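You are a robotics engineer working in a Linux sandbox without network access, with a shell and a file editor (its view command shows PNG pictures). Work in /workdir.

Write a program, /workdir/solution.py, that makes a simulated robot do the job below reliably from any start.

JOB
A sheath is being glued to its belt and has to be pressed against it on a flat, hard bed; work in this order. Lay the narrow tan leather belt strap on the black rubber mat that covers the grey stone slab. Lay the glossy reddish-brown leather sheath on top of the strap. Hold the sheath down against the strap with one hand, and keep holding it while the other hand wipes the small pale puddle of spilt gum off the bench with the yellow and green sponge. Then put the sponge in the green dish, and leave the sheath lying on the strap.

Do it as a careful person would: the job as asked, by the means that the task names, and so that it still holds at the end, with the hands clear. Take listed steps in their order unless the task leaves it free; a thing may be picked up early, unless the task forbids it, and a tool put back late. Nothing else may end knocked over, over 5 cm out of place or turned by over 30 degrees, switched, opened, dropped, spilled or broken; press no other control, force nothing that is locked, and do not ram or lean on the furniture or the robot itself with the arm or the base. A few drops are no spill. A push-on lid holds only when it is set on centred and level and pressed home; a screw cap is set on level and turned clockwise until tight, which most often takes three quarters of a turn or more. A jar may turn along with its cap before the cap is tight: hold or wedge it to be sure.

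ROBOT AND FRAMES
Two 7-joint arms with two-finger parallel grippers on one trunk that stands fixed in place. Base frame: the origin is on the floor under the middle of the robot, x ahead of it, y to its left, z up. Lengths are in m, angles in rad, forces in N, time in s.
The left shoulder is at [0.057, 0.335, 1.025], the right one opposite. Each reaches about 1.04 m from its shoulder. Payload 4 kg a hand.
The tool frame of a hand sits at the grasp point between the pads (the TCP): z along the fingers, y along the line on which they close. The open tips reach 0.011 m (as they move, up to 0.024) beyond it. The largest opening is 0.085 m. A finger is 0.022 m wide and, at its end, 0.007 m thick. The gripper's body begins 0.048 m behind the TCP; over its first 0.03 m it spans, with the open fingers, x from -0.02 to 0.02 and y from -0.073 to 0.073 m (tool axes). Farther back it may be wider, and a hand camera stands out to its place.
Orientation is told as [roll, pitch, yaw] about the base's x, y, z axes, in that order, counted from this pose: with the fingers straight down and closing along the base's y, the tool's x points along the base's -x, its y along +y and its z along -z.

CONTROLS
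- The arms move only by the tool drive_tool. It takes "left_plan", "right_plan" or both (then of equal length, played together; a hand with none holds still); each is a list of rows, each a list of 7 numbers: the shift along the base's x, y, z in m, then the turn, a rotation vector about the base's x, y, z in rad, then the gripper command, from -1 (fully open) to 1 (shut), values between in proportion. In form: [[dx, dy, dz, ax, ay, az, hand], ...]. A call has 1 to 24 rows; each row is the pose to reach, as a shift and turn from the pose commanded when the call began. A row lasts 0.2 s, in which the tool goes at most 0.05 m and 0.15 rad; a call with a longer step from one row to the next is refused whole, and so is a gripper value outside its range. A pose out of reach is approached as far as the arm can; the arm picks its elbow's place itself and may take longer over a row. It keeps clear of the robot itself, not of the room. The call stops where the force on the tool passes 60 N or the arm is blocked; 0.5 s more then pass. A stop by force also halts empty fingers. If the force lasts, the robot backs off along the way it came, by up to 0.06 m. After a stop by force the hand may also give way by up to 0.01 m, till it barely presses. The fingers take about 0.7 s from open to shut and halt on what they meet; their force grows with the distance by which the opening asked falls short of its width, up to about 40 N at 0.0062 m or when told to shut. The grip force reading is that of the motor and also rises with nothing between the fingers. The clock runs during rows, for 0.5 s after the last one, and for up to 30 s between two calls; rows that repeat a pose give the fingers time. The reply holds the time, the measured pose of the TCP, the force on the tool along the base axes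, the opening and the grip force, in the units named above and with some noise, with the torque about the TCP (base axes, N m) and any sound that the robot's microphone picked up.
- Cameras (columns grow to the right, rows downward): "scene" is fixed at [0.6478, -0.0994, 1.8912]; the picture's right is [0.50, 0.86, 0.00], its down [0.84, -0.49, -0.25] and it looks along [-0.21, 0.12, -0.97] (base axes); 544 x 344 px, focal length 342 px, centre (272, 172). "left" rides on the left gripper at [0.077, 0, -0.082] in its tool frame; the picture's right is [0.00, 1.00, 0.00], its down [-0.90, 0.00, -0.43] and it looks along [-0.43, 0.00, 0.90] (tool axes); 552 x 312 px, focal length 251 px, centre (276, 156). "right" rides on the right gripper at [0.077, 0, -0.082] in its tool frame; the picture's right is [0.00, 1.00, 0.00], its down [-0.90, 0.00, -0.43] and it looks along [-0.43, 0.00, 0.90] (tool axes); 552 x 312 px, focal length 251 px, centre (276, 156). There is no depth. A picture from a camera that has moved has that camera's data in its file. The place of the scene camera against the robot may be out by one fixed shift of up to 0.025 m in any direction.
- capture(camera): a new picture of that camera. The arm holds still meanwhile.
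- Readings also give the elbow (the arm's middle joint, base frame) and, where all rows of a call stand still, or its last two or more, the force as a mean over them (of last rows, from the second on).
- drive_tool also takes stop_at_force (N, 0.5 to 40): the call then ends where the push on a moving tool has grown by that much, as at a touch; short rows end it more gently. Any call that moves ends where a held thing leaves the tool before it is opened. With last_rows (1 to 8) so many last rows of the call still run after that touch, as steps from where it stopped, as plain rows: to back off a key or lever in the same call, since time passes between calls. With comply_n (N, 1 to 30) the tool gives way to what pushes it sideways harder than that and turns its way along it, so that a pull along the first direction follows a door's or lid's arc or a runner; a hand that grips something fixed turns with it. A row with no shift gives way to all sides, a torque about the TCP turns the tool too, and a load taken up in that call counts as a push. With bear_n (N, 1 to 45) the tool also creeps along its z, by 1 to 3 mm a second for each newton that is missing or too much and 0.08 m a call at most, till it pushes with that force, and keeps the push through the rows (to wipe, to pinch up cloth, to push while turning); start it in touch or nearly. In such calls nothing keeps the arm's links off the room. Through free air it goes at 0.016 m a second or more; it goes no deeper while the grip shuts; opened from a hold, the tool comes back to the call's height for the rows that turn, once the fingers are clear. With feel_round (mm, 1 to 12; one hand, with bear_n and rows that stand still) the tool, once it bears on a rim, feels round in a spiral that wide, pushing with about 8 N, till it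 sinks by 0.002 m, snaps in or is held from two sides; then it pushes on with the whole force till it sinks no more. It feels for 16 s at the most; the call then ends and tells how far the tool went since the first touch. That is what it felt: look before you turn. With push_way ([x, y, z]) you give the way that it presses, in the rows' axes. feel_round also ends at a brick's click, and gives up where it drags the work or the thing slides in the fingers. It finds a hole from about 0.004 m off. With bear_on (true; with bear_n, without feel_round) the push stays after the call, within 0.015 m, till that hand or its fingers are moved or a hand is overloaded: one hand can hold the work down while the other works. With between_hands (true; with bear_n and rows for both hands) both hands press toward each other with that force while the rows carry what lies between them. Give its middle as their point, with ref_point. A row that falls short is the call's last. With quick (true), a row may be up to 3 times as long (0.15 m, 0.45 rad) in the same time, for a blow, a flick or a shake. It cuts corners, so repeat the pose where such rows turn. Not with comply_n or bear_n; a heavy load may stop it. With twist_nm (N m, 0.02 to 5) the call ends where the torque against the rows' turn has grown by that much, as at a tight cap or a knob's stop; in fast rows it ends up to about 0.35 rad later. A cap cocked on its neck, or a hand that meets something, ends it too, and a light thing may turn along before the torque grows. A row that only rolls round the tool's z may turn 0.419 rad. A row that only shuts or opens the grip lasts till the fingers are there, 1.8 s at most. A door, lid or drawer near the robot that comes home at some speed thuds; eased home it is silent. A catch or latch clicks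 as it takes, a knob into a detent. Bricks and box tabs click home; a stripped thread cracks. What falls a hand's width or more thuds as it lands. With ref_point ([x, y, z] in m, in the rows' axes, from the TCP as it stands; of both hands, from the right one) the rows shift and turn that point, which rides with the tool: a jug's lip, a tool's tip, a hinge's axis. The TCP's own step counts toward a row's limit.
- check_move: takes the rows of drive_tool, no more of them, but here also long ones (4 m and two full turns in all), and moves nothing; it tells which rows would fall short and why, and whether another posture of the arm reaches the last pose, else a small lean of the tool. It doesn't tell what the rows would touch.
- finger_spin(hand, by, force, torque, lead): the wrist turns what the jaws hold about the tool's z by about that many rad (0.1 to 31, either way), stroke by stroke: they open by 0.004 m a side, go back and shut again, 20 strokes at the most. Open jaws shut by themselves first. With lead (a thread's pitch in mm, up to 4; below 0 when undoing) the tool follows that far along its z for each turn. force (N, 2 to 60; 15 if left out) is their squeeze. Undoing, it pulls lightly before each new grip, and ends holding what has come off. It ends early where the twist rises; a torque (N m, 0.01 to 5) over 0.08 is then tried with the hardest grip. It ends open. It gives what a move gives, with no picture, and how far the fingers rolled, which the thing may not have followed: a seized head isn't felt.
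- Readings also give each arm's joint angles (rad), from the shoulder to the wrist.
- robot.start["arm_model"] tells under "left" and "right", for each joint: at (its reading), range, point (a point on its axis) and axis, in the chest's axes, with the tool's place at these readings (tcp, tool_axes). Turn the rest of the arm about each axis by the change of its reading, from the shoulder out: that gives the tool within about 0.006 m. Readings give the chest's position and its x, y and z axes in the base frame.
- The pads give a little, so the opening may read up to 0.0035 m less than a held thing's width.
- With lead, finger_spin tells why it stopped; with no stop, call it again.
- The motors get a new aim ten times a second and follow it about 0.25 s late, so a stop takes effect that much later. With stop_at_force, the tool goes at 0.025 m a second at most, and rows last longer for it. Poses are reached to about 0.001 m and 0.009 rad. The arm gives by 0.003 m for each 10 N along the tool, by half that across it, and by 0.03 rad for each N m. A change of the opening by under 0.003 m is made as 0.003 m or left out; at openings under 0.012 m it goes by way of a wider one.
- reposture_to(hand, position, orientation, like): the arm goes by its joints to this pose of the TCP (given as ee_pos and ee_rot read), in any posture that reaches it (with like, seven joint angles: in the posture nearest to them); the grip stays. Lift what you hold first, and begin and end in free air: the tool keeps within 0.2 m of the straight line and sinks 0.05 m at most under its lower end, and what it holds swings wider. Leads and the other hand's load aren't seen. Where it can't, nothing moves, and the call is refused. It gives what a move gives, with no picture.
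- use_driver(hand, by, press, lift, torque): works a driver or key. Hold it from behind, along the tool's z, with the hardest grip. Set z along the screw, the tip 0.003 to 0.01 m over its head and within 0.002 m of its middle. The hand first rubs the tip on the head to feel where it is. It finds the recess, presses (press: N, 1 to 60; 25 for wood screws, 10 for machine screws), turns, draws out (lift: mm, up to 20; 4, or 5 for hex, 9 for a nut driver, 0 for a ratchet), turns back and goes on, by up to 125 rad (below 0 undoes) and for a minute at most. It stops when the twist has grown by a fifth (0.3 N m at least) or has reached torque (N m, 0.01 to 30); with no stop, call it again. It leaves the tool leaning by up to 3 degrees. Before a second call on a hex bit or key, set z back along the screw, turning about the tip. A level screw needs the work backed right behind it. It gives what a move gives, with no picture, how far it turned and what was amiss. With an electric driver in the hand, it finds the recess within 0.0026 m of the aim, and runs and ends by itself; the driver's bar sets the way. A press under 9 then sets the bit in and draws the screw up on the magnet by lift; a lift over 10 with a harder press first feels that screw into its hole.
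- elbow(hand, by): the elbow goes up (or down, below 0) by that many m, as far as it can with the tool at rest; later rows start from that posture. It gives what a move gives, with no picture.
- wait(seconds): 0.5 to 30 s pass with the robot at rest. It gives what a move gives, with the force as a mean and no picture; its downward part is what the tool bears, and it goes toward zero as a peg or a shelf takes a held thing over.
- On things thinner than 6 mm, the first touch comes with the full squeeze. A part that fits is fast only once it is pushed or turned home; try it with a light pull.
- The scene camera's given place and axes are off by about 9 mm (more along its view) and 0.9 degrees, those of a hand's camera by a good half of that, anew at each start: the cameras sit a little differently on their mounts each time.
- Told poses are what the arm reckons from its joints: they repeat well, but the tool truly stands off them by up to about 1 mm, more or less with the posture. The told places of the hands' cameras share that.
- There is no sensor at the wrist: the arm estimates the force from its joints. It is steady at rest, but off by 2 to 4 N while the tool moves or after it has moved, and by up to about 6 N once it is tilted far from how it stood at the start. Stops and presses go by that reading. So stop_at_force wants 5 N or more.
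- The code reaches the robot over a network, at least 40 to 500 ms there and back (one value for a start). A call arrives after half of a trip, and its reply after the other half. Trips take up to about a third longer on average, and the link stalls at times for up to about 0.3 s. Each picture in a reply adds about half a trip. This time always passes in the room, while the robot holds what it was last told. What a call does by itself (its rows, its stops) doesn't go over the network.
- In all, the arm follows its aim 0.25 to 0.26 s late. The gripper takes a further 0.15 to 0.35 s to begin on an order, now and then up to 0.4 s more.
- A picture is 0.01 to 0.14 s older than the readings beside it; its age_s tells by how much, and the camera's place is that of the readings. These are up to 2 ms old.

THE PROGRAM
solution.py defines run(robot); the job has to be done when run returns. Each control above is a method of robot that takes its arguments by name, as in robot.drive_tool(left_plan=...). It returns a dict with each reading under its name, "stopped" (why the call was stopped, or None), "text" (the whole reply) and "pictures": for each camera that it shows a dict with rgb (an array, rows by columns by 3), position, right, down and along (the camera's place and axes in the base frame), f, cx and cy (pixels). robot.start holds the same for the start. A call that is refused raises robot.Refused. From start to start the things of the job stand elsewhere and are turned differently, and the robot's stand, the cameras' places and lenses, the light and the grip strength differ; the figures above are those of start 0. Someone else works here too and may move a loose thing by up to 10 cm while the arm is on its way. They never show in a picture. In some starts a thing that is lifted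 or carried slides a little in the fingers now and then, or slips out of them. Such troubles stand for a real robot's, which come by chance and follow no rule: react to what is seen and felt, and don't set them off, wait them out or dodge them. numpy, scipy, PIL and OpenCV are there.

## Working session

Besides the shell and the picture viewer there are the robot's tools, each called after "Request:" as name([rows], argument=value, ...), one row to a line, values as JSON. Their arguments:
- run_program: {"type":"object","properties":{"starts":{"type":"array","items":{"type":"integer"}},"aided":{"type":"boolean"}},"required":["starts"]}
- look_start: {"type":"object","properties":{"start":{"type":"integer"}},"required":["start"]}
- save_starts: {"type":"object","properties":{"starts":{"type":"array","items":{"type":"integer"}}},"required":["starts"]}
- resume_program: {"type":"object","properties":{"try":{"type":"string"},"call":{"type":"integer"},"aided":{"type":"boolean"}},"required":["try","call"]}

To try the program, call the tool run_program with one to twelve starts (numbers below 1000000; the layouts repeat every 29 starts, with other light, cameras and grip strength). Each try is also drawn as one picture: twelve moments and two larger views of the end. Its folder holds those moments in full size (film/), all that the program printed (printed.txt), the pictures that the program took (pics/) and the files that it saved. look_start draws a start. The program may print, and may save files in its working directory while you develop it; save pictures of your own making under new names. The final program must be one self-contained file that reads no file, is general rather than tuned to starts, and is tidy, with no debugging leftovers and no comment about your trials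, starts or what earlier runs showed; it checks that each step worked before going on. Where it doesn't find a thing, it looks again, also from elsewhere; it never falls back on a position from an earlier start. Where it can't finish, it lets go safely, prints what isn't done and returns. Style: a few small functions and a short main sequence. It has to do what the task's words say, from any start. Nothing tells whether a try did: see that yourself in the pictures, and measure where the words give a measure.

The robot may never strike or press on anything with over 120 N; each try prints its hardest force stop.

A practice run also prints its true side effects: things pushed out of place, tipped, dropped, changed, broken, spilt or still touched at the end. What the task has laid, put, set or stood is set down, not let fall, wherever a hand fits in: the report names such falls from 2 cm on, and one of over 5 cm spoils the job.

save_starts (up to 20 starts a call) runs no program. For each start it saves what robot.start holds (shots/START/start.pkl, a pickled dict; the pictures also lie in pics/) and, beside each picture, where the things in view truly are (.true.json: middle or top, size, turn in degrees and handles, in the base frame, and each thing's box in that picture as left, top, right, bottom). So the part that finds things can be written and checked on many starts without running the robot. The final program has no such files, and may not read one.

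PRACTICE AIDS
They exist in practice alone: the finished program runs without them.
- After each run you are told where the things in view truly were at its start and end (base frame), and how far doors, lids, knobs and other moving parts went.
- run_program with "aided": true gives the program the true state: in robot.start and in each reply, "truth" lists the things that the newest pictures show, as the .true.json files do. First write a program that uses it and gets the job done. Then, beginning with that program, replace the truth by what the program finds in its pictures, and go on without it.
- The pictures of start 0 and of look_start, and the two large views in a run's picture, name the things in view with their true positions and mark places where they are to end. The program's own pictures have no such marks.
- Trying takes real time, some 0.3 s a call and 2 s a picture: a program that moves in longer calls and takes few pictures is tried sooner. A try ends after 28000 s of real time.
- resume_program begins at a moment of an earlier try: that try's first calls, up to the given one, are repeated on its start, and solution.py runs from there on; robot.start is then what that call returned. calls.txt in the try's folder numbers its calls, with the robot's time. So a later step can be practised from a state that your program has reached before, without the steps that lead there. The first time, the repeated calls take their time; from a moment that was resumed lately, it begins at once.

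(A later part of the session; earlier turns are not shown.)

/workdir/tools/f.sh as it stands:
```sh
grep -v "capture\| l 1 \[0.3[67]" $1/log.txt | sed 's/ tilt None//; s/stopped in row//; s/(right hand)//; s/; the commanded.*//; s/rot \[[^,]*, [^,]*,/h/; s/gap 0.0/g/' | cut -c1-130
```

```bash
cd /workdir; bash tools/f.sh runs/021_start111 | sed 's/ F \[/ F[/' | cut -c1-120
```

```text
1 t5 l 22 [0.3643, 0.4463, 1.1673] h 2.76] F[-1.8, -0.2, 0.0] g85 0.0  
2 t7 l 3 [0.3695, 0.4804, 1.1603] h -3.14] F[-0.7, -1.1, 0.6] g85 0.0  
   FIND slab scene [ 0.68  -0.236] 0 0.910 q0.81/0.87 
4 t14 r 22 [0.5885, -0.2156, 1.1792] h -2.47] F[0.2, 0.5, -0.5] g85 0.1  
5 t16 r 6 [0.6296, -0.2357, 1.1893] h -3.14] F[-1.8, -1.5, -0.1] g85 0.0  
   FIND slab hand [ 0.684 -0.232] 0 0.910 q0.88/0.83 
   FIND strap scene [0.614 0.105] 0 0.910 q0.73/1.00 q-0.34/1.00 
8 t24 r 9 [0.5645, 0.1053, 1.1013] h 3.14] F[-1.1, -0.6, 0.2] g85 0.0  
   FIND strap hand [0.61  0.109] 0 0.910 q0.90/1.00 q0.00/-0.00 
10 t27 r 5 [0.6098, 0.1082, 0.9891] h 3.14] F[0.4, -2.7, 1.8] g441 0.1  
   FIND strap hand [0.609 0.11 ] 0 0.910 q0.86/0.99 q-0.02/0.00 
12 t30 r 1 [0.6102, 0.1103, 0.9909] h 3.14] F[-0.6, -1.6, 1.3] g441 0.0  
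13 t34 r 17 [0.6095, 0.1102, 0.9339] h -3.14] F[-2.0, 0.4, 1.4] g445 0.9   17 : touch
14 t35 r 1 [0.6104, 0.1094, 0.9358] h -3.14] F[-1.6, 0.4, -0.4] g441 0.0  
   FIND strap hand [0.61  0.109] 0 0.910 q0.75/0.69 q-0.02/-0.00 
16 t39 r 2 [0.6102, 0.1095, 0.936] h -3.14] F[-1.6, 0.4, -0.1] g25 40.9  
17 t40 r 4 [0.605, 0.1057, 1.0003] h -3.14] F[-0.8, -1.1, -0.9] g25 40.8  
18 t42 r 22 [0.6042, 0.0731, 1.0029] h -2.46] F[-2.0, -0.4, 0.2] g 33.0   6 : the held thing left the tool
19 t44 r 2 [0.6043, 0.0729, 1.0025] h -2.46] F[-1.4, -0.4, -0.5] g3 0.1  
20 t46 r 3 [0.6039, 0.0729, 1.0492] h -2.46] F[-0.5, -1.4, 0.0] g3 0.0  
22 t49 r 8 [0.561, 0.1083, 1.0996] h 3.14] F[0.8, -0.8, -0.8] g85 0.1  
   FIND strap hand [0.6   0.081] 27 0.910 q0.89/1.00 q0.00/-0.00 
24 t54 r 4 [0.5548, 0.0591, 1.0994] h -2.66] F[0.1, -0.7, 1.5] g85 0.0  
   FIND strap hand [0.598 0.081] 27 0.910 q0.89/1.00 q-0.01/-0.00 
26 t58 r 4 [0.5985, 0.0817, 0.9897] h -2.66] F[-0.2, -1.0, 0.5] g441 0.1  
   FIND strap hand [0.602 0.083] 28 0.910 q0.92/0.96 q0.00/-0.00 
28 t61 r 1 [0.5985, 0.0816, 0.9899] h -2.66] F[-0.2, -1.0, 0.5] g441 0.1  
29 t65 r 17 [0.5977, 0.0807, 0.9328] h -2.66] F[-1.3, -1.5, 1.8] g441 0.4   17 : touch
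30 t66 r 1 [0.5976, 0.0808, 0.9349] h -2.66] F[-1.3, -0.8, 0.7] g441 0.0  
   FIND strap hand [0.598 0.081] 27 0.910 q0.78/0.71 q0.00/-0.00 
32 t69 r 2 [0.5976, 0.0807, 0.935] h -2.66] F[-1.3, -0.7, 0.9] g25 40.8  
33 t71 r 4 [0.5924, 0.0764, 1.0006] h -2.66] F[-0.2, -0.6, -0.6] g25 41.2  
34 t76 r 20 [0.6043, -0.2819, 1.0008] h -1.57] F[-0.1, 0.2, -0.9] g25 40.3  
35 t78 r 13 [0.6493, -0.2595, 1.0012] h -2.75] F[0.5, -1.3, 0.0] g 32.6   10 : the held thing left the tool
36 t80 r 2 [0.6493, -0.2595, 1.0011] h -2.75] F[-0.2, -1.3, 0.0] g3 0.0  
37 t81 r 3 [0.6492, -0.2593, 1.0463] h -2.75] F[-0.4, -1.1, 1.4] g3 0.1  
39 t84 r 9 [0.5543, 0.0579, 1.1001] h -2.66] F[0.1, -2.1, 0.4] g85 0.0  
   FIND strap hand None q0.25/0.04 q0.00/-0.00 
41 t89 r 10 [0.3687, -0.2497, 1.161] h 3.14] F[0.1, -0.9, 1.0] g85 0.1  
   FIND strap scene [ 0.653 -0.281] 31 0.951 q-0.00/0.00 q0.98/1.00 
43 t97 r 8 [0.6116, -0.3062, 1.1408] h -2.6] F[0.5, -0.4, -0.4] g85 0.1  
   FIND strap hand [ 0.646 -0.265] 32 0.951 q0.00/-0.00 q0.97/1.00 
45 t102 r 5 [0.6456, -0.2658, 1.0302] h -2.59] F[-1.8, 0.2, 2.1] g445 0.0  
   FIND strap hand [ 0.648 -0.265] 32 0.951 q-0.02/0.00 q0.96/0.95 
47 t104 r 1 [0.6462, -0.2661, 1.0325] h -2.59] F[-2.2, -0.8, 2.5] g445 0.0  
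48 t109 r 18 [0.6458, -0.2665, 0.9729] h -2.6] F[-0.1, -2.3, 1.9] g445 0.3   18 : touch
49 t110 r 1 [0.6457, -0.2663, 0.975] h -2.6] F[0.1, -1.8, 0.3] g445 0.1  
   FIND strap hand [ 0.646 -0.266] 32 0.951 q-0.09/0.00 q0.94/0.72 
51 t113 r 2 [0.6459, -0.266, 0.9751] h -2.6] F[-0.6, -0.6, 2.3] g25 41.2  
52 t114 r 2 [0.646, -0.2669, 0.9996] h -2.6] F[0.5, -0.2, -0.5] g25 41.1  
53 t116 r 3 [0.6037, -0.2817, 0.9995] h -2.6] F[-0.6, 0.8, 0.5] g179 2.2  
54 t117 r 2 [0.6038, -0.2817, 0.9995] h -2.6] F[-0.5, 0.8, 0.2] g339 0.0  
55 t119 r 3 [0.6039, -0.2821, 1.0449] h -2.6] F[0.0, -1.2, -1.0] g339 0.0  
57 t121 r 4 [0.6025, -0.2915, 1.1413] h -2.59] F[0.2, -1.1, 0.6] g846 0.1  
   FIND strap hand [ 0.605 -0.283] 32 0.951 q-0.00/0.00 q0.97/1.00 
59 t125 r 4 [0.6054, -0.283, 1.0307] h -2.59] F[-0.4, -1.5, -0.1] g441 0.1  
   FIND strap hand [ 0.606 -0.283] 32 0.951 q-0.11/-0.00 q0.94/0.96 
61 t128 r 1 [0.6053, -0.284, 1.0307] h -2.58] F[0.0, -1.5, 0.5] g441 0.0  
62 t132 r 17 [0.6056, -0.284, 0.9727] h -2.59] F[-1.0, -2.4, 1.6] g441 0.3   17 : touch
63 t133 r 1 [0.6058, -0.2842, 0.975] h -2.59] F[-0.6, -2.4, 0.5] g441 0.0  
   FIND strap hand [ 0.605 -0.284] 32 0.951 q-1.09/0.09 q0.94/0.72 
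65 t137 r 2 [0.6057, -0.2842, 0.9751] h -2.59] F[-0.8, -2.9, 0.9] g25 40.0  
66 t138 r 2 [0.6058, -0.2841, 0.9998] h -2.59] F[0.2, -0.4, -0.1] g 32.9   2 : the held thing left the tool
67 t140 r 2 [0.6057, -0.284, 0.9997] h -2.59] F[0.2, -0.4, -0.1] g3 0.1  
68 t141 r 3 [0.6055, -0.2843, 1.0442] h -2.59] F[0.7, -2.0, 0.8] g3 0.0  
70 t143 r 4 [0.5624, -0.3092, 1.142] h -2.59] F[-1.9, -1.5, -1.0] g85 0.0  
   FIND strap hand [ 0.608 -0.286] 32 0.951 q0.00/-0.00 q0.97/1.00 
72 t147 r 5 [0.6086, -0.2865, 1.0304] h -2.58] F[0.7, -0.7, 1.2] g445 0.2  
   FIND strap hand [ 0.609 -0.286] 32 0.951 q-0.11/0.00 q0.94/0.96 
74 t150 r 1 [0.6083, -0.2868, 1.0315] h -2.58] F[0.8, -0.3, 1.3] g445 0.0  
75 t154 r 18 [0.6077, -0.2867, 0.9728] h -2.58] F[-1.4, -1.8, 2.6] g445 0.1   18 : touch
76 t155 r 1 [0.6077, -0.2866, 0.9753] h -2.58] F[-1.3, -1.6, 0.9] g445 0.0  
   FIND strap hand [ 0.608 -0.287] 32 0.951 q-1.05/0.09 q0.94/0.73 
78 t159 r 2 [0.6076, -0.2866, 0.9752] h -2.58] F[-1.5, -1.2, 1.1] g25 41.0  
79 t160 r 2 [0.6077, -0.287, 0.9999] h -2.58] F[-0.9, -1.4, -0.3] g25 41.0  
80 t161 r 2 [0.6039, -0.2823, 1.0003] h -2.58] F[0.1, -1.2, -0.6] g25 40.7  
81 t163 r 5 [0.6463, -0.2596, 0.9994] h -2.97] F[0.2, -1.0, 0.1] g 31.5   4 : the held thing left the tool
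82 t164 r 2 [0.6463, -0.2598, 0.9992] h -2.97] F[-0.1, -0.6, -0.2] g3 0.0  
83 t166 r 3 [0.6461, -0.26, 1.0441] h -2.97] F[0.8, -1.2, 0.7] g3 0.0  
85 t169 r 7 [0.5654, -0.3129, 1.1401] h -2.58] F[-0.7, 0.2, 0.9] g85 0.2  
   FIND strap hand [ 0.633 -0.278] 16 0.951 q-0.00/0.00 q0.97/1.00 
87 t173 r 6 [0.6331, -0.2785, 1.032] h -2.85] F[0.1, 0.7, -0.7] g445 0.0  
   FIND strap hand [ 0.633 -0.279] 16 0.951 q-0.04/0.00 q0.98/0.96 
89 t176 r 1 [0.6325, -0.2786, 1.0302] h -2.85] F[-0.2, 0.2, 0.5] g445 0.0  
90 t180 r 17 [0.6327, -0.2799, 0.9728] h -2.86] F[-1.1, -0.7, 2.5] g445 0.1   17 : touch
91 t182 r 1 [0.6326, -0.2802, 0.9752] h -2.86] F[-0.7, -0.4, 1.3] g445 0.1  
   FIND strap hand [ 0.633 -0.28 ] 16 0.951 q-0.03/0.00 q0.93/0.72 
93 t185 r 2 [0.6326, -0.2802, 0.9752] h -2.86] F[-0.7, -0.6, 1.3] g25 40.3  
94 t186 r 2 [0.6326, -0.2799, 1.0002] h -2.86] F[-1.3, -1.3, -0.7] g25 40.7  
95 t187 r 2 [0.6041, -0.2816, 1.0004] h -2.86] F[-0.3, -0.9, -1.2] g25 41.2  
96 t188 r 3 [0.6631, -0.2526, 0.9993] h -3.12] F[-0.6, -1.0, 0.6] g 31.4   3 : the held thing left the tool
97 t190 r 2 [0.6634, -0.2528, 0.9994] h -3.12] F[-0.4, -1.4, 0.7] g3 0.0  
98 t191 r 3 [0.6628, -0.2528, 1.0449] h -3.12] F[-0.2, 0.0, 0.2] g3 0.1  
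100 t194 r 6 [0.5846, -0.2927, 1.141] h -2.85] F[-2.5, -0.4, 0.5] g85 0.2  
   FIND strap hand [ 0.626 -0.27 ] 11 0.951 q0.00/-0.00 q0.97/1.00 
102 t198 r 4 [0.6265, -0.2701, 1.0306] h -2.95] F[-1.1, -1.3, 1.2] g441 0.1  
   FIND strap hand [ 0.626 -0.27 ] 11 0.951 q-0.03/0.00 q0.97/0.96 
104 t200 r 1 [0.6266, -0.2704, 1.0306] h -2.95] F[-0.6, -1.4, 0.8] g441 0.1  
105 t205 r 17 [0.626, -0.271, 0.9731] h -2.95] F[-1.1, -1.7, 1.9] g441 0.2   17 : touch
106 t206 r 1 [0.6255, -0.2713, 0.9753] h -2.95] F[-1.0, -1.2, 1.1] g441 0.1  
   FIND strap hand [ 0.626 -0.271] 12 0.951 q-0.03/0.00 q0.95/0.72 
108 t209 r 2 [0.6256, -0.2712, 0.9753] h -2.95] F[-0.9, -1.3, 1.0] g25 41.1  
109 t210 r 2 [0.6251, -0.2712, 1.0005] h -2.95] F[-0.4, -0.6, 0.4] g25 41.2  
110 t212 r 2 [0.6041, -0.2815, 0.9998] h -2.95] F[0.9, -1.6, 1.7] g25 41.6  
111 t213 r 3 [0.6636, -0.252, 1.0004] h -3.13] F[-2.0, -0.7, -0.1] g25 41.0  
112 t216 r 11 [0.6641, -0.2523, 0.9751] h -3.13] F[-0.5, -0.6, 1.1] g25 41.2   10 : touch
113 t217 r 2 [0.6642, -0.2524, 0.975] h -3.13] F[-0.3, 0.1, -0.5] g41 0.1  
114 t219 r 3 [0.6641, -0.2521, 1.0193] h -3.13] F[-1.1, -2.3, 1.1] g41 0.1  
115 t220 r 4 [0.6139, -0.2522, 1.1419] h -3.13] F[-1.5, -0.1, 0.3] g85 0.1  
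   FIND strap hand [ 0.664 -0.252] 1 0.951 q0.00/-0.00 q0.97/1.00 
   FIND sheath scene [0.634 0.178] -0 0.910 q0.85/0.90 q0.32/0.30 
118 t229 r 11 [0.5682, 0.1581, 1.1006] h 3.13] F[-0.3, -0.9, 0.5] g85 0.0  
   FIND sheath hand [0.627 0.179] -0 0.910 q0.87/0.88 q0.00/-0.00 
120 t232 r 5 [0.6277, 0.1789, 0.9902] h 3.13] F[0.3, -1.9, 0.2] g624 0.1  
   FIND sheath hand [0.627 0.179] 0 0.910 q0.87/0.67 q-100.00/0.00 
122 t235 r 1 [0.6262, 0.1786, 0.9893] h -3.14] F[0.1, -1.4, 0.7] g624 0.0  
123 t240 r 18 [0.6267, 0.1795, 0.9316] h 3.14] F[-0.4, -2.2, 1.7] g624 0.6   18 : touch
124 t241 r 1 [0.6272, 0.1801, 0.9347] h 3.14] F[0.0, -1.2, 0.4] g624 0.1  
   FIND sheath hand [0.627 0.18 ] -0 0.910 q0.86/0.51 q-100.00/0.00 
126 t244 r 2 [0.6273, 0.1801, 0.935] h 3.14] F[-0.4, -1.9, 3.0] g429 40.1  
127 t246 r 4 [0.6228, 0.174, 1.0005] h 3.14] F[-1.0, -0.9, -0.2] g429 41.0  
128 t251 r 22 [0.604, -0.2262, 1.0007] h -1.56] F[-0.5, -1.3, -1.6] g429 41.1  
129 t252 r 2 [0.6044, -0.2816, 1.0008] h -1.56] F[-0.5, 0.4, -0.3] g429 40.5  
130 t256 r 13 [0.664, -0.322, 1.0011] h -3.13] F[-0.9, -1.1, -0.8] g429 40.7  
   FIND strap hand [ 0.664 -0.253] 0 0.951 q0.00/-0.00 q0.96/0.61 
132 t259 r 3 [0.6639, -0.2516, 1.0002] h -3.13] F[-1.4, -0.7, 0.3] g429 40.6  
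133 t261 r 10 [0.6644, -0.2523, 0.9792] h -3.13] F[-1.8, 0.4, 1.1] g429 40.7   9 : touch
134 t263 r 2 [0.6644, -0.2521, 0.9791] h -3.14] F[-1.4, 0.4, 0.5] g593 0.0  
135 t264 r 3 [0.664, -0.2519, 1.0238] h -3.14] F[-0.3, -0.1, 0.7] g593 0.2  
136 t266 r 4 [0.6145, -0.2524, 1.1445] h -3.13] F[1.1, -0.6, -0.6] g85 0.0  
   FIND sheath hand [ 0.664 -0.254] -0 0.951 q0.79/0.86 q0.97/0.90 
138 t270 r 4 [0.6628, -0.2524, 1.0352] h -3.13] F[-0.6, -1.3, 0.8] g 32.1  
139 t271 r 2 [0.6628, -0.2524, 1.0353] h -3.13] F[-0.7, -1.2, 0.8] g 32.7  
140 t275 r 13 [0.6646, -0.2518, 0.9946] h -3.13] F[0.4, -2.0, 0.8] g 32.5   13 : touch
141 t277 r 8 [0.6645, -0.2517, 0.9944] h -3.13] F[-1.4, -2.1, 14.5] g 30.7 hold14 
   FIND dish scene [0.555 0.462] 0 0.910 q1.00/0.90 
143 t279 l 4 [0.5048, 0.4623, 1.0997] h 3.14] F[0.4, 0.0, 1.5] g85 0.0 hold14 
   FIND dish hand [0.554 0.46 ] 0 0.910 q0.99/0.93 
   FIND gum scene [0.559 0.013] 0 0.910 q0.75/1.00 col -0.28 
146 t283 l 12 [0.5095, 0.0126, 1.0999] h 3.14] F[-0.6, -0.6, 1.2] g85 0.0 hold15 
   FIND gum hand [0.558 0.02 ] 0 0.910 q0.74/1.00 col -0.30 
   FIND sponge scene [0.751 0.045] -4 0.910 q0.98/1.00 col 0.75 
149 t286 l 5 [0.7013, 0.0501, 1.0999] h 3.07] F[-0.9, 0.3, -0.1] g85 0.1 hold14 
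   FIND sponge hand [0.745 0.051] -5 0.910 q1.00/1.00 col 0.73 
151 t288 l 4 [0.745, 0.0505, 0.9909] h 3.05] F[0.1, -0.3, 1.3] g803 0.1 hold15 
   FIND sponge hand [0.746 0.051] -5 0.910 q1.00/1.00 col 0.71 
153 t290 l 1 [0.7442, 0.0506, 0.9903] h 3.06] F[-0.1, -1.1, 1.0] g803 0.0 hold14 
154 t293 l 12 [0.7452, 0.0512, 0.9437] h 3.05] F[-0.3, -0.1, 2.0] g803 0.1 hold14 
   FIND sponge hand [0.747 0.051] -6 0.910 q0.97/0.91 col 0.68 
156 t296 l 2 [0.7451, 0.0509, 0.9476] h 3.05] F[-1.2, 0.1, 3.8] g417 6.7 hold14 
157 t298 l 3 [0.7447, 0.051, 0.9829] h 3.05] F[-1.6, -0.3, -0.6] g413 5.6 hold14 
159 t302 l 7 [0.5593, 0.0199, 0.9873] h -3.14] F[-1.5, 0.9, 0.0] g413 5.5 hold14 
160 t305 l 14 [0.5588, 0.0196, 0.9484] h -3.13] F[-1.5, -0.3, 4.6] g413 6.5 hold14  13 (left hand): touch
161 t307 l 5 [0.5588, 0.0195, 0.9457] h -3.13] F[-0.6, 0.4, 6.5] g41 7.2 hold14  5 (left hand): touch
162 t312 l 22 [0.5717, 0.0253, 0.9456] h -3.13] F[1.1, 1.0, 5.6] g41 7.2 hold14 
163 t317 l 22 [0.583, 0.0294, 0.9454] h -3.13] F[1.0, 0.4, 4.6] g41 7.4 hold14 
164 t318 l 2 [0.5608, 0.0214, 0.945] h -3.13] F[1.8, -0.3, 5.9] g41 7.3 hold14 
165 t320 l 3 [0.557, 0.0198, 0.9858] h -3.13] F[-0.2, -0.6, -0.3] g406 5.5 hold14 
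166 t322 l 4 [0.557, 0.1312, 0.9868] h -3.13] F[-0.6, 0.3, 0.5] g406 5.5 hold14 
   GUMLEFT None min -0.16
168 t324 l 8 [0.5541, 0.3593, 0.9885] h -3.13] F[0.3, -2.0, 1.6] g406 5.3 hold14 
   FIND dish hand [0.556 0.457] 0 0.910 q0.99/0.56 
170 t326 l 4 [0.5538, 0.4572, 0.9874] h 3.14] F[-1.1, 0.2, -0.7] g406 5.9 hold14 
171 t329 l 14 [0.5541, 0.4571, 0.9522] h 3.14] F[-1.2, -1.0, 2.4] g511 3.8 hold14  11 (left hand): touch
172 t330 l 2 [0.5539, 0.4568, 0.9521] h 3.14] F[-0.8, -1.2, 1.6] g671 0.0 hold14 
173 t332 l 3 [0.5536, 0.4569, 0.9976] h 3.14] F[0.7, -0.7, -0.7] g671 0.2 hold14 
174 t333 l 1 [0.5545, 0.4568, 1.01] h 3.14] F[-0.4, 0.1, 0.2] g671 0.0 hold14 
175 t336 l 11 [0.6949, 0.0555, 1.1008] h 3.06] F[-0.7, -0.5, 0.8] g85 0.1 hold14 
   FIND sponge hand None q0.07/1.00 
177 t341 l 14 [0.3703, 0.48, 1.1601] h 3.14] F[-0.6, -1.4, 0.6] g85 0.1 hold16 
   FIND sponge scene None q-0.00/0.00 
179 t346 l 10 [0.4693, 0.1016, 1.0995] h 3.14] F[-0.2, -1.7, 0.9] g85 0.1 hold16 
   FIND sponge hand None q0.13/1.00 
181 t349 l 5 [0.6301, 0.0984, 1.1017] h 3.14] F[1.0, -0.6, 0.3] g85 0.0 hold15 
   FIND sponge hand None q0.10/1.00 
183 t353 l 8 [0.4704, 0.35, 1.0983] h 3.14] F[-2.0, -1.2, 1.0] g85 0.1 hold15 
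   FIND sponge hand None q0.06/1.00 
185 t355 l 4 [0.6302, 0.3495, 1.1001] h -3.14] F[-0.7, 0.4, 0.9] g85 0.0 hold16 
   FIND sponge hand None q0.07/1.00 
187 t359 l 11 [0.4688, -0.0317, 1.0998] h -3.14] F[-0.6, -0.3, 1.3] g85 0.0 hold16 
   FIND sponge hand None q0.07/1.00 
189 t361 l 5 [0.6313, -0.0303, 1.1001] h 3.14] F[-2.0, -0.9, 0.2] g85 0.2 hold15 
   FIND sponge hand [0.545 0.002] 12 0.910 q1.00/1.00 col 0.69 
191 t364 l 4 [0.4956, -0.0083, 1.1004] h -2.93] F[-0.8, -1.2, 1.1] g85 0.2 hold15 
   FIND sponge hand [0.542 0.001] 12 0.910 q1.00/1.00 col 0.73 
193 t366 l 5 [0.542, 0.0003, 0.99] h -2.93] F[-1.7, -1.2, -0.5] g803 0.0 hold15 
   FIND sponge hand [0.543 0.001] 12 0.910 q0.97/1.00 col 0.67 
195 t368 l 1 [0.5418, 0.0007, 0.9903] h -2.93] F[-1.6, -1.6, -0.5] g803 0.1 hold15 
196 t371 l 12 [0.5424, 0.0012, 0.9419] h -2.93] F[-0.3, -1.3, 1.4] g8 0.1 hold16 
   FIND sponge hand [0.546 0.002] 13 0.910 q0.49/1.00 col 0.54 
198 t374 l 2 [0.5427, 0.0008, 0.9454] h -2.93] F[0.2, -1.6, 6.2] g402 8.6 hold15 
199 t375 l 3 [0.5419, 0.0014, 0.9823] h -2.93] F[-1.2, -1.2, -0.9] g394 6.8 hold15 
200 t379 l 12 [0.5548, 0.359, 0.986] h 3.14] F[-1.1, -1.1, 0.3] g394 6.8 hold15 
   FIND dish hand [0.557 0.455] 0 0.910 q0.98/0.58 
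202 t381 l 4 [0.5534, 0.4553, 0.9857] h 3.14] F[-1.6, -1.8, 0.0] g394 6.0 hold15 
203 t384 l 14 [0.5546, 0.4561, 0.9507] h 3.14] F[-0.9, 0.0, 3.0] g398 8.3 hold15  12 (left hand): touch
204 t385 l 5 [0.555, 0.4557, 0.9477] h 3.14] F[-0.7, -0.6, 2.5] g503 4.5 hold16  4 (left hand): touch
205 t388 l 2 [0.5548, 0.4558, 0.9473] h 3.14] F[-0.7, 0.3, 0.4] g667 0.0 hold15 
206 t389 l 3 [0.5545, 0.4549, 0.9907] h 3.14] F[-1.6, -0.4, -0.5] g667 0.0 hold15 
207 t390 l 2 [0.5544, 0.4554, 1.0118] h 3.14] F[-1.1, -0.4, -0.6] g667 0.1 hold15 
208 t393 l 12 [0.4929, -0.0105, 1.0987] h -2.93] F[-0.6, 0.0, -0.5] g85 0.1 hold15 
   FIND sponge hand None q0.11/1.00 
210 t398 l 13 [0.3702, 0.4805, 1.1608] h -3.14] F[-0.2, -0.9, -0.6] g85 0.0 hold15 
   FIND sponge scene None q-0.00/0.00 
212 t402 l 10 [0.4699, 0.0987, 1.1001] h 3.14] F[0.2, -0.7, 0.5] g85 0.1 hold16 
   FIND sponge hand None q0.15/1.00 
214 t405 l 5 [0.63, 0.1018, 1.0995] h 3.14] F[-0.5, -0.9, -0.4] g85 0.0 hold15 
   FIND sponge hand None q0.14/1.00 
216 t409 l 8 [0.4706, 0.3495, 1.0996] h 3.14] F[-0.5, -1.6, 0.9] g85 0.0 hold16 
   FIND sponge hand None q0.14/1.00 
218 t411 l 4 [0.6304, 0.3501, 1.0999] h 3.14] F[-2.5, -0.3, 0.9] g85 0.1 hold15 
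   FIND sponge hand None q0.14/1.00 
220 t415 l 11 [0.4696, -0.0309, 1.101] h -3.14] F[-0.7, -0.2, 1.2] g85 0.1 hold15 
   FIND sponge hand None q0.12/1.00 
222 t418 l 5 [0.63, -0.0315, 1.0999] h -3.14] F[0.0, 0.2, 0.3] g85 0.1 hold15 
   FIND sponge hand None q0.11/1.00 
224 t423 l 15 [0.37, 0.4787, 1.1597] h 3.14] F[-0.9, -0.8, -0.8] g85 0.1 hold15 
225 t424 r 4 [0.6642, -0.2517, 1.0479] h -3.13] F[-0.2, -2.8, 0.2] g 32.6  
226 t428 r 8 [0.3708, -0.2499, 1.1602] h -3.14] F[-2.1, -1.6, 0.8] g 32.5  
```

View /workdir/runs/021_start111/film.png

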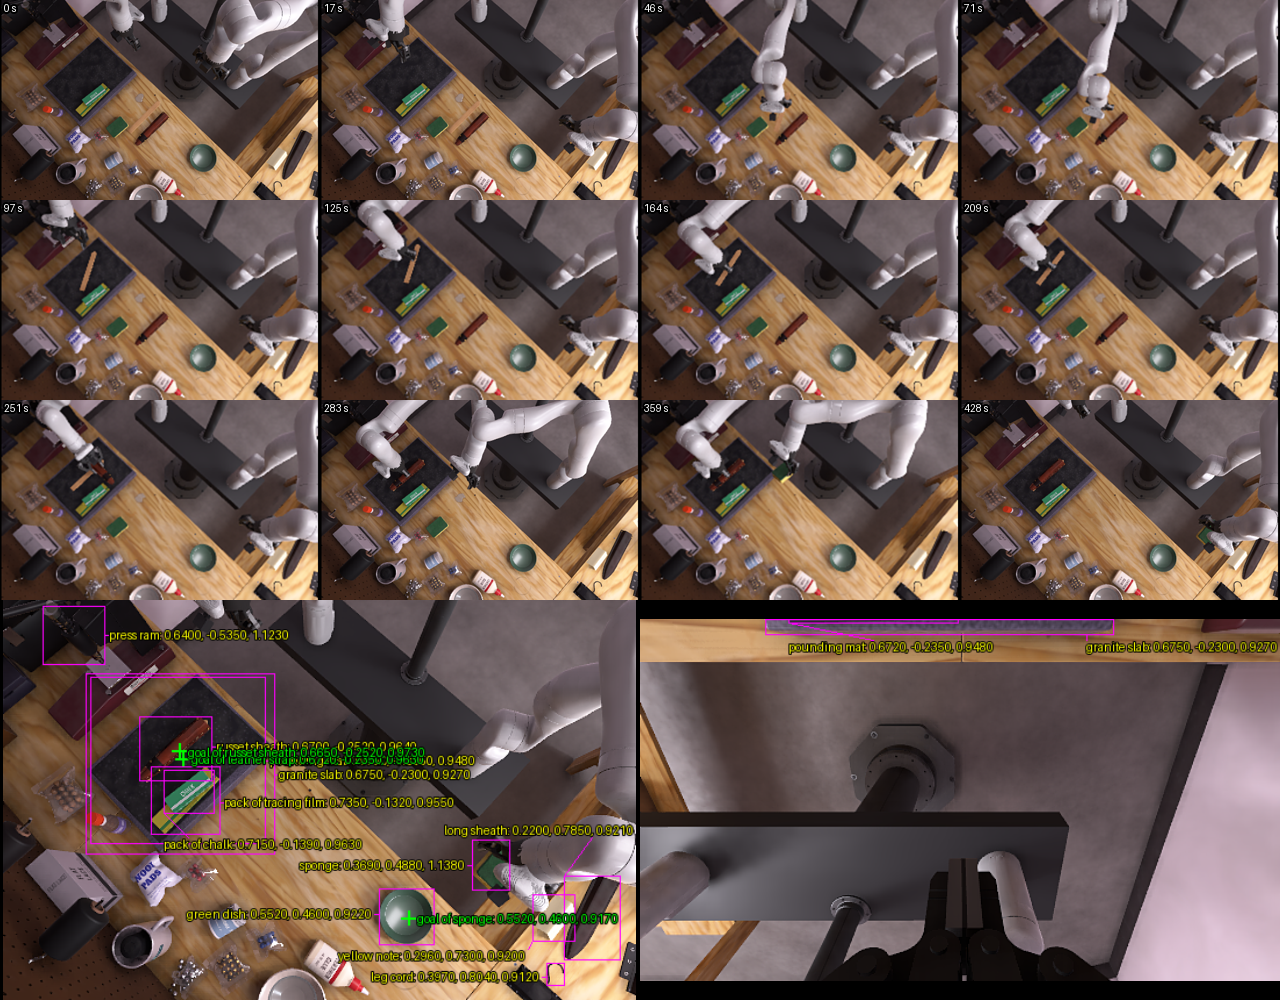

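```bash
cd /workdir/runs/021_start111; ls pics | grep left.png | tr '\n' ' '; sed -n '170,178p;203,208p' calls.txt | cut -c1-260; cat /workdir/tools/sheet.py
```

```text
000_left.png 175_left.png 178_left.png 181_left.png 183_left.png 186_left.png 200_left.png 202_left.png 210_left.png 214_left.png 216_left.png 218_left.png 220_left.png 223_left.png 225_left.png 227_left.png 229_left.png 232_left.png 237_left.png 245_left.png 249_left.png 251_left.png 253_left.png 255_left.png 257_left.png 259_left.png 170 326.1 s drive_tool
171 329.1 s drive_tool
172 330.4 s drive_tool
173 331.8 s drive_tool
174 332.7 s drive_tool
175 335.6 s drive_tool
176 335.8 s capture
177 340.6 s drive_tool
178 340.8 s capture
203 383.8 s drive_tool
204 385.4 s drive_tool
205 387.6 s drive_tool
206 388.9 s drive_tool
207 390.1 s drive_tool
208 393.2 s drive_tool
import sys,cv2,numpy as np
def sheet(files,out,cols=3,scale=1.0,labels=None):
    ims=[]
    for i,f in enumerate(files):
        im=cv2.imread(f) if isinstance(f,str) else f.copy()
        if scale!=1: im=cv2.resize(im,None,fx=scale,fy=scale,interpolation=cv2.INTER_CUBIC)
        cv2.putText(im,str(labels[i] if labels else (f[-28:] if isinstance(f,str) else i)),(4,14),cv2.FONT_HERSHEY_SIMPLEX,0.5,(0,255,255),1)
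        ims.append(im)
    h=max(i.shape[0] for i in ims);w=max(i.shape[1] for i in ims)
    rows=(len(ims)+cols-1)//cols
    S=np.zeros((rows*h,cols*w,3),np.uint8)
    for k,i in enumerate(ims):
        S[(k//cols)*h:(k//cols)*h+i.shape[0],(k%cols)*w:(k%cols)*w+i.shape[1]]=i
    cv2.imwrite(out,S)
if __name__=='__main__':
    sheet(sys.argv[4:],sys.argv[1],int(sys.argv[2]),float(sys.argv[3]))
```

```bash
cd /workdir/runs/021_start111/pics; python3 /workdir/tools/sheet.py /workdir/view/a.png 3 1 200_left.png 202_left.png 210_left.png 214_left.png 223_left.png 225_left.png 237_left.png 245_left.png 249_left.png; cd /workdir; for r in runs/021_*; do echo $r; grep -A7 "FIND dish hand" $r/log.txt | grep -A3 "touch" | head -8 | sed 's/rot.*F/F/' | cut -c1-110; done | head -90
```

```text
runs/021_start101
92 t171 l 14 [0.5604, 0.3906, 0.9532] F [-1.9, -0.1, 3.3] gap 0.0411 6.6 hold15 stopped in row 12 (left hand):
93 t173 l 5 [0.5603, 0.3901, 0.9496] F [-2.4, -0.6, 5.8] gap 0.0414 6.8 hold14 stopped in row 5 (left hand): t
94 t175 l 2 [0.5604, 0.3906, 0.9498] F [-1.7, -0.8, 0.4] gap 0.0851 0.1 hold15 
95 t176 l 3 [0.5593, 0.3894, 0.9912] F [-2.7, 0.2, -0.5] gap 0.0851 0.1 hold14 
96 t178 l 2 [0.5596, 0.3898, 0.9919] F [-2.6, -0.1, -0.8] gap 0.04 0.0 hold15 
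runs/021_start102
151 t311 l 14 [0.4973, 0.3798, 0.955] F [1.0, -0.9, 3.5] gap 0.0408 6.0 hold15 stopped in row 12 (left hand): 
152 t313 l 6 [0.4977, 0.3802, 0.9501] F [0.5, 0.2, 5.6] gap 0.0413 7.3 hold14 stopped in row 5 (left hand): to
153 t315 l 2 [0.4976, 0.38, 0.9501] F [0.1, -0.1, -0.2] gap 0.0852 0.1 hold14 
154 t316 l 3 [0.4968, 0.3798, 0.9924] F [0.6, -0.4, 0.4] gap 0.0852 0.0 hold15 
155 t318 l 2 [0.4963, 0.3798, 0.9924] F [0.5, -0.4, 0.6] gap 0.0401 0.2 hold15 
runs/021_start103
96 t200 l 14 [0.4949, 0.4787, 0.9495] F [-0.2, -0.4, 5.0] gap 0.0424 7.2 hold15 stopped in row 13 (left hand):
97 t202 l 2 [0.4947, 0.4785, 0.9494] F [-0.1, 0.5, -1.5] gap 0.0853 0.0 hold15 
98 t203 l 3 [0.4937, 0.4782, 0.9933] F [0.8, 0.5, -2.9] gap 0.0853 0.1 hold15 
99 t205 l 2 [0.494, 0.4779, 0.9933] F [0.4, 0.5, -2.4] gap 0.0399 0.1 hold15 
runs/021_start104
163 t289 l 15 [0.5358, 0.4813, 0.9532] F [3.4, 0.3, 4.5] gap 0.042 6.1 hold15 stopped in row 13 (left hand): t
164 t291 l 2 [0.5355, 0.4812, 0.9532] F [3.2, -0.2, 0.2] gap 0.0852 0.0 hold15 
165 t292 l 3 [0.5348, 0.4809, 0.9962] F [2.2, -0.9, -0.2] gap 0.0852 0.2 hold15 
166 t294 l 2 [0.5351, 0.4815, 0.9967] F [2.6, -0.4, -0.9] gap 0.0405 0.0 hold15 
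runs/021_start105
129 t260 l 15 [0.5623, 0.411, 0.9576] F [-1.7, -0.5, 3.2] gap 0.0383 6.2 hold15 stopped in row 11 (left hand):
130 t261 l 6 [0.5628, 0.411, 0.9525] F [-2.0, -0.3, 5.7] gap 0.0389 6.9 hold15 stopped in row 5 (left hand): t
131 t263 l 2 [0.5632, 0.4109, 0.9528] F [-0.6, -0.5, -1.0] gap 0.0848 0.0 hold15 
132 t265 l 3 [0.5619, 0.4108, 0.9942] F [-0.4, -0.2, -1.5] gap 0.0848 0.0 hold14 
133 t266 l 2 [0.5612, 0.4104, 0.9949] F [-0.7, -0.1, -1.3] gap 0.0405 0.1 hold15 
runs/021_start106
102 t209 l 14 [0.5597, 0.4155, 0.9488] F [0.5, 0.4, 3.1] gap 0.0416 7.1 hold15 stopped in row 13 (left hand): 
103 t211 l 2 [0.5605, 0.4156, 0.9487] F [-0.8, -2.7, -0.8] gap 0.0848 0.1 hold15 
104 t212 l 3 [0.5599, 0.4147, 0.9924] F [0.4, -0.5, -3.4] gap 0.0848 0.0 hold15 
105 t214 l 2 [0.5592, 0.4154, 0.992] F [-0.4, -1.6, -0.5] gap 0.04 0.0 hold15 
runs/021_start107
130 t240 l 15 [0.5376, 0.356, 0.9553] F [-0.6, -2.1, 4.0] gap 0.042 5.4 hold14 stopped in row 13 (left hand): 
131 t241 l 6 [0.5384, 0.3551, 0.9519] F [-1.2, -2.7, 5.4] gap 0.0424 6.8 hold14 stopped in row 5 (left hand): 
132 t243 l 2 [0.5383, 0.3556, 0.9518] F [1.0, -1.8, 0.4] gap 0.0847 0.0 hold14 
133 t245 l 3 [0.5366, 0.3548, 0.9936] F [2.4, -2.1, -1.3] gap 0.0847 0.1 hold14 
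134 t246 l 2 [0.5369, 0.3547, 0.9943] F [2.6, -0.8, -0.8] gap 0.0405 0.0 hold14 
runs/021_start108
79 t178 l 14 [0.5463, 0.3716, 0.9533] F [-1.0, -0.2, 1.7] gap 0.0413 6.7 hold15 stopped in row 11 (left hand):
80 t180 l 6 [0.5468, 0.3716, 0.9508] F [-1.3, -0.3, 3.8] gap 0.0413 6.6 hold14 stopped in row 4 (left hand): t
81 t182 l 2 [0.547, 0.372, 0.9508] F [-0.8, -0.9, 0.0] gap 0.0851 0.1 hold14 
82 t183 l 3 [0.5456, 0.3718, 0.994] F [-0.1, -1.7, -1.7] gap 0.0851 0.1 hold14 
83 t185 l 2 [0.5453, 0.3717, 0.9939] F [1.0, -3.2, 0.0] gap 0.04 0.0 hold14 
runs/021_start109
109 t212 l 14 [0.5616, 0.2615, 0.9521] F [-1.0, -0.7, 3.3] gap 0.042 6.1 hold15 stopped in row 13 (left hand):
110 t214 l 2 [0.5616, 0.2619, 0.9515] F [0.3, -1.7, 0.6] gap 0.0853 0.1 hold15 
111 t216 l 3 [0.5606, 0.261, 0.9953] F [0.9, 0.2, -1.0] gap 0.0853 0.0 hold15 
112 t218 l 2 [0.5611, 0.2617, 0.9954] F [0.3, -1.3, 0.1] gap 0.0403 0.1 hold15 
runs/021_start110
120 t223 l 15 [0.5815, 0.3177, 0.9545] F [0.7, 0.5, 3.5] gap 0.0416 5.8 hold15 stopped in row 13 (left hand): 
121 t225 l 2 [0.5817, 0.3177, 0.9542] F [0.0, -0.7, -0.1] gap 0.0847 0.1 hold14 
122 t226 l 3 [0.5807, 0.318, 0.9972] F [1.5, -0.6, -0.8] gap 0.0847 0.1 hold14 
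123 t228 l 2 [0.581, 0.3175, 0.9975] F [3.0, 1.3, -1.1] gap 0.0401 0.1 hold15 
runs/021_start111
171 t329 l 14 [0.5541, 0.4571, 0.9522] F [-1.2, -1.0, 2.4] gap 0.0511 3.8 hold14 stopped in row 11 (left hand)
172 t330 l 2 [0.5539, 0.4568, 0.9521] F [-0.8, -1.2, 1.6] gap 0.0671 0.0 hold14 
173 t332 l 3 [0.5536, 0.4569, 0.9976] F [0.7, -0.7, -0.7] gap 0.0671 0.2 hold14 
174 t333 l 1 [0.5545, 0.4568, 1.01] F [-0.4, 0.1, 0.2] gap 0.0671 0.0 hold14 
--
203 t384 l 14 [0.5546, 0.4561, 0.9507] F [-0.9, 0.0, 3.0] gap 0.0398 8.3 hold15 stopped in row 12 (left hand):
204 t385 l 5 [0.555, 0.4557, 0.9477] F [-0.7, -0.6, 2.5] gap 0.0503 4.5 hold16 stopped in row 4 (left hand): t
205 t388 l 2 [0.5548, 0.4558, 0.9473] F [-0.7, 0.3, 0.4] gap 0.0667 0.0 hold15 
runs/021_start112
80 t179 l 15 [0.5324, 0.4246, 0.9585] F [-0.2, -1.2, 4.1] gap 0.0388 4.9 hold15 stopped in row 12 (left hand):
81 t181 l 7 [0.5329, 0.4251, 0.9542] F [-1.2, 1.0, 6.1] gap 0.0391 6.1 hold15 stopped in row 5 (left hand): to
82 t183 l 2 [0.5333, 0.4252, 0.9542] F [-0.3, -0.5, -1.5] gap 0.0847 0.1 hold15 
83 t184 l 3 [0.5314, 0.4247, 0.9955] F [-0.5, 0.4, 0.4] gap 0.0847 0.1 hold14 
84 t186 l 2 [0.5316, 0.4242, 0.9952] F [-1.0, 0.5, 0.6] gap 0.0401 0.1 hold14 
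```

View /workdir/view/a.png

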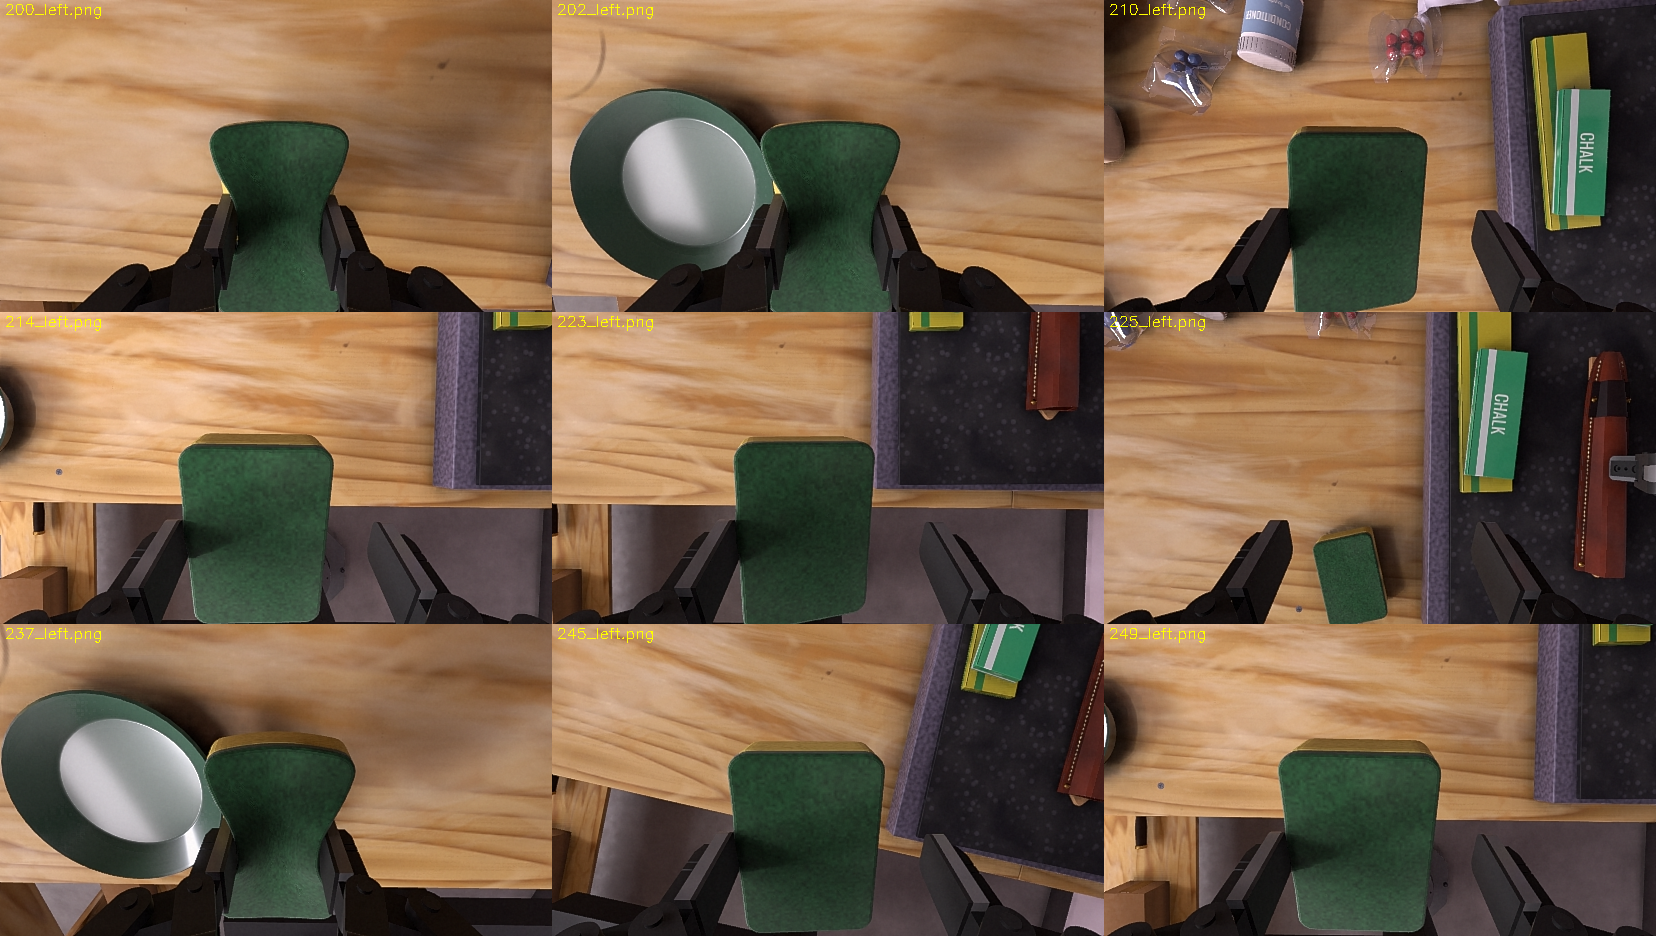

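```bash
cd /workdir; grep -l "sponge has" runs/*/printed.txt | while read f; do d=$(dirname $f); echo "$d: $(grep 'sponge' $f | sort | uniq -c | tr '\n' ';') drops: $(grep -c 'DROP sponge' $d/log.txt 2>/dev/null)"; done; echo; for d in runs/0*; do [ -f $d/log.txt ] && awk -v d=$d '/ l [0-9]+ \[/ { for(i=1;i<=NF;i++) if($i=="gap"){g=$(i+1);f=$(i+2)}; if (g>0.0445 && g<0.059 && f>1 && f<12) print d, $0}' $d/log.txt; done | sed 's/rot.*F/F/' | cut -c1-150
```

```text
runs/015_start15:       1 trying again: the sponge has slipped from the fingers; drops: 1
runs/015_start2:       1 trying again: the sponge has slipped from the fingers; drops: 1
runs/015_start24:       1 trying again: the sponge has slipped from the fingers; drops: 1
runs/015_start5:       1 trying again: the sponge has slipped from the fingers; drops: 1
runs/016_start10:       1 trying again: the sponge has slipped from the fingers; drops: 1
runs/016_start11:       1 trying again: the sponge has slipped from the fingers; drops: 1
runs/016_start12:       1 trying again: the sponge has slipped from the fingers; drops: 1
runs/016_start6:       1 trying again: the sponge has slipped from the fingers; drops: 1
runs/016_start7:       1 trying again: the sponge has slipped from the fingers; drops: 1
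runs/016_start8:       1 trying again: the sponge has slipped from the fingers; drops: 1
runs/017_start13:       1 trying again: the sponge has slipped from the fingers; drops: 1
runs/017_start18:       1 trying again: the sponge has slipped from the fingers; drops: 1
runs/017_start8:       1 trying again: the sponge has slipped from the fingers; drops: 1
runs/020_start17:       1 trying again: the sponge has slipped from the fingers; drops: 1
runs/020_start23:       1 trying again: the sponge has slipped from the fingers; drops: 1
runs/020_start25:       1 trying again: the sponge has slipped from the fingers; drops: 1
runs/020_start26:       2 trying again: the sponge has slipped from the fingers; drops: 1
runs/021_start111:       1 stopped, as the sponge is not to be found; not done: put the sponge in the dish, leave the sheath on the strap;      2 trying again: the sponge has slipped from the fingers; drops: 0

runs/020_start26 203 t372 l 3 [0.5114, -0.033, 0.9835] F [0.2, 0.2, 0.6] gap 0.0483 4.4 hold16 
runs/021_start111 171 t329 l 14 [0.5541, 0.4571, 0.9522] F [-1.2, -1.0, 2.4] gap 0.0511 3.8 hold14 stopped in row 11 (left hand): touch
runs/021_start111 204 t385 l 5 [0.555, 0.4557, 0.9477] F [-0.7, -0.6, 2.5] gap 0.0503 4.5 hold16 stopped in row 4 (left hand): touch
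```

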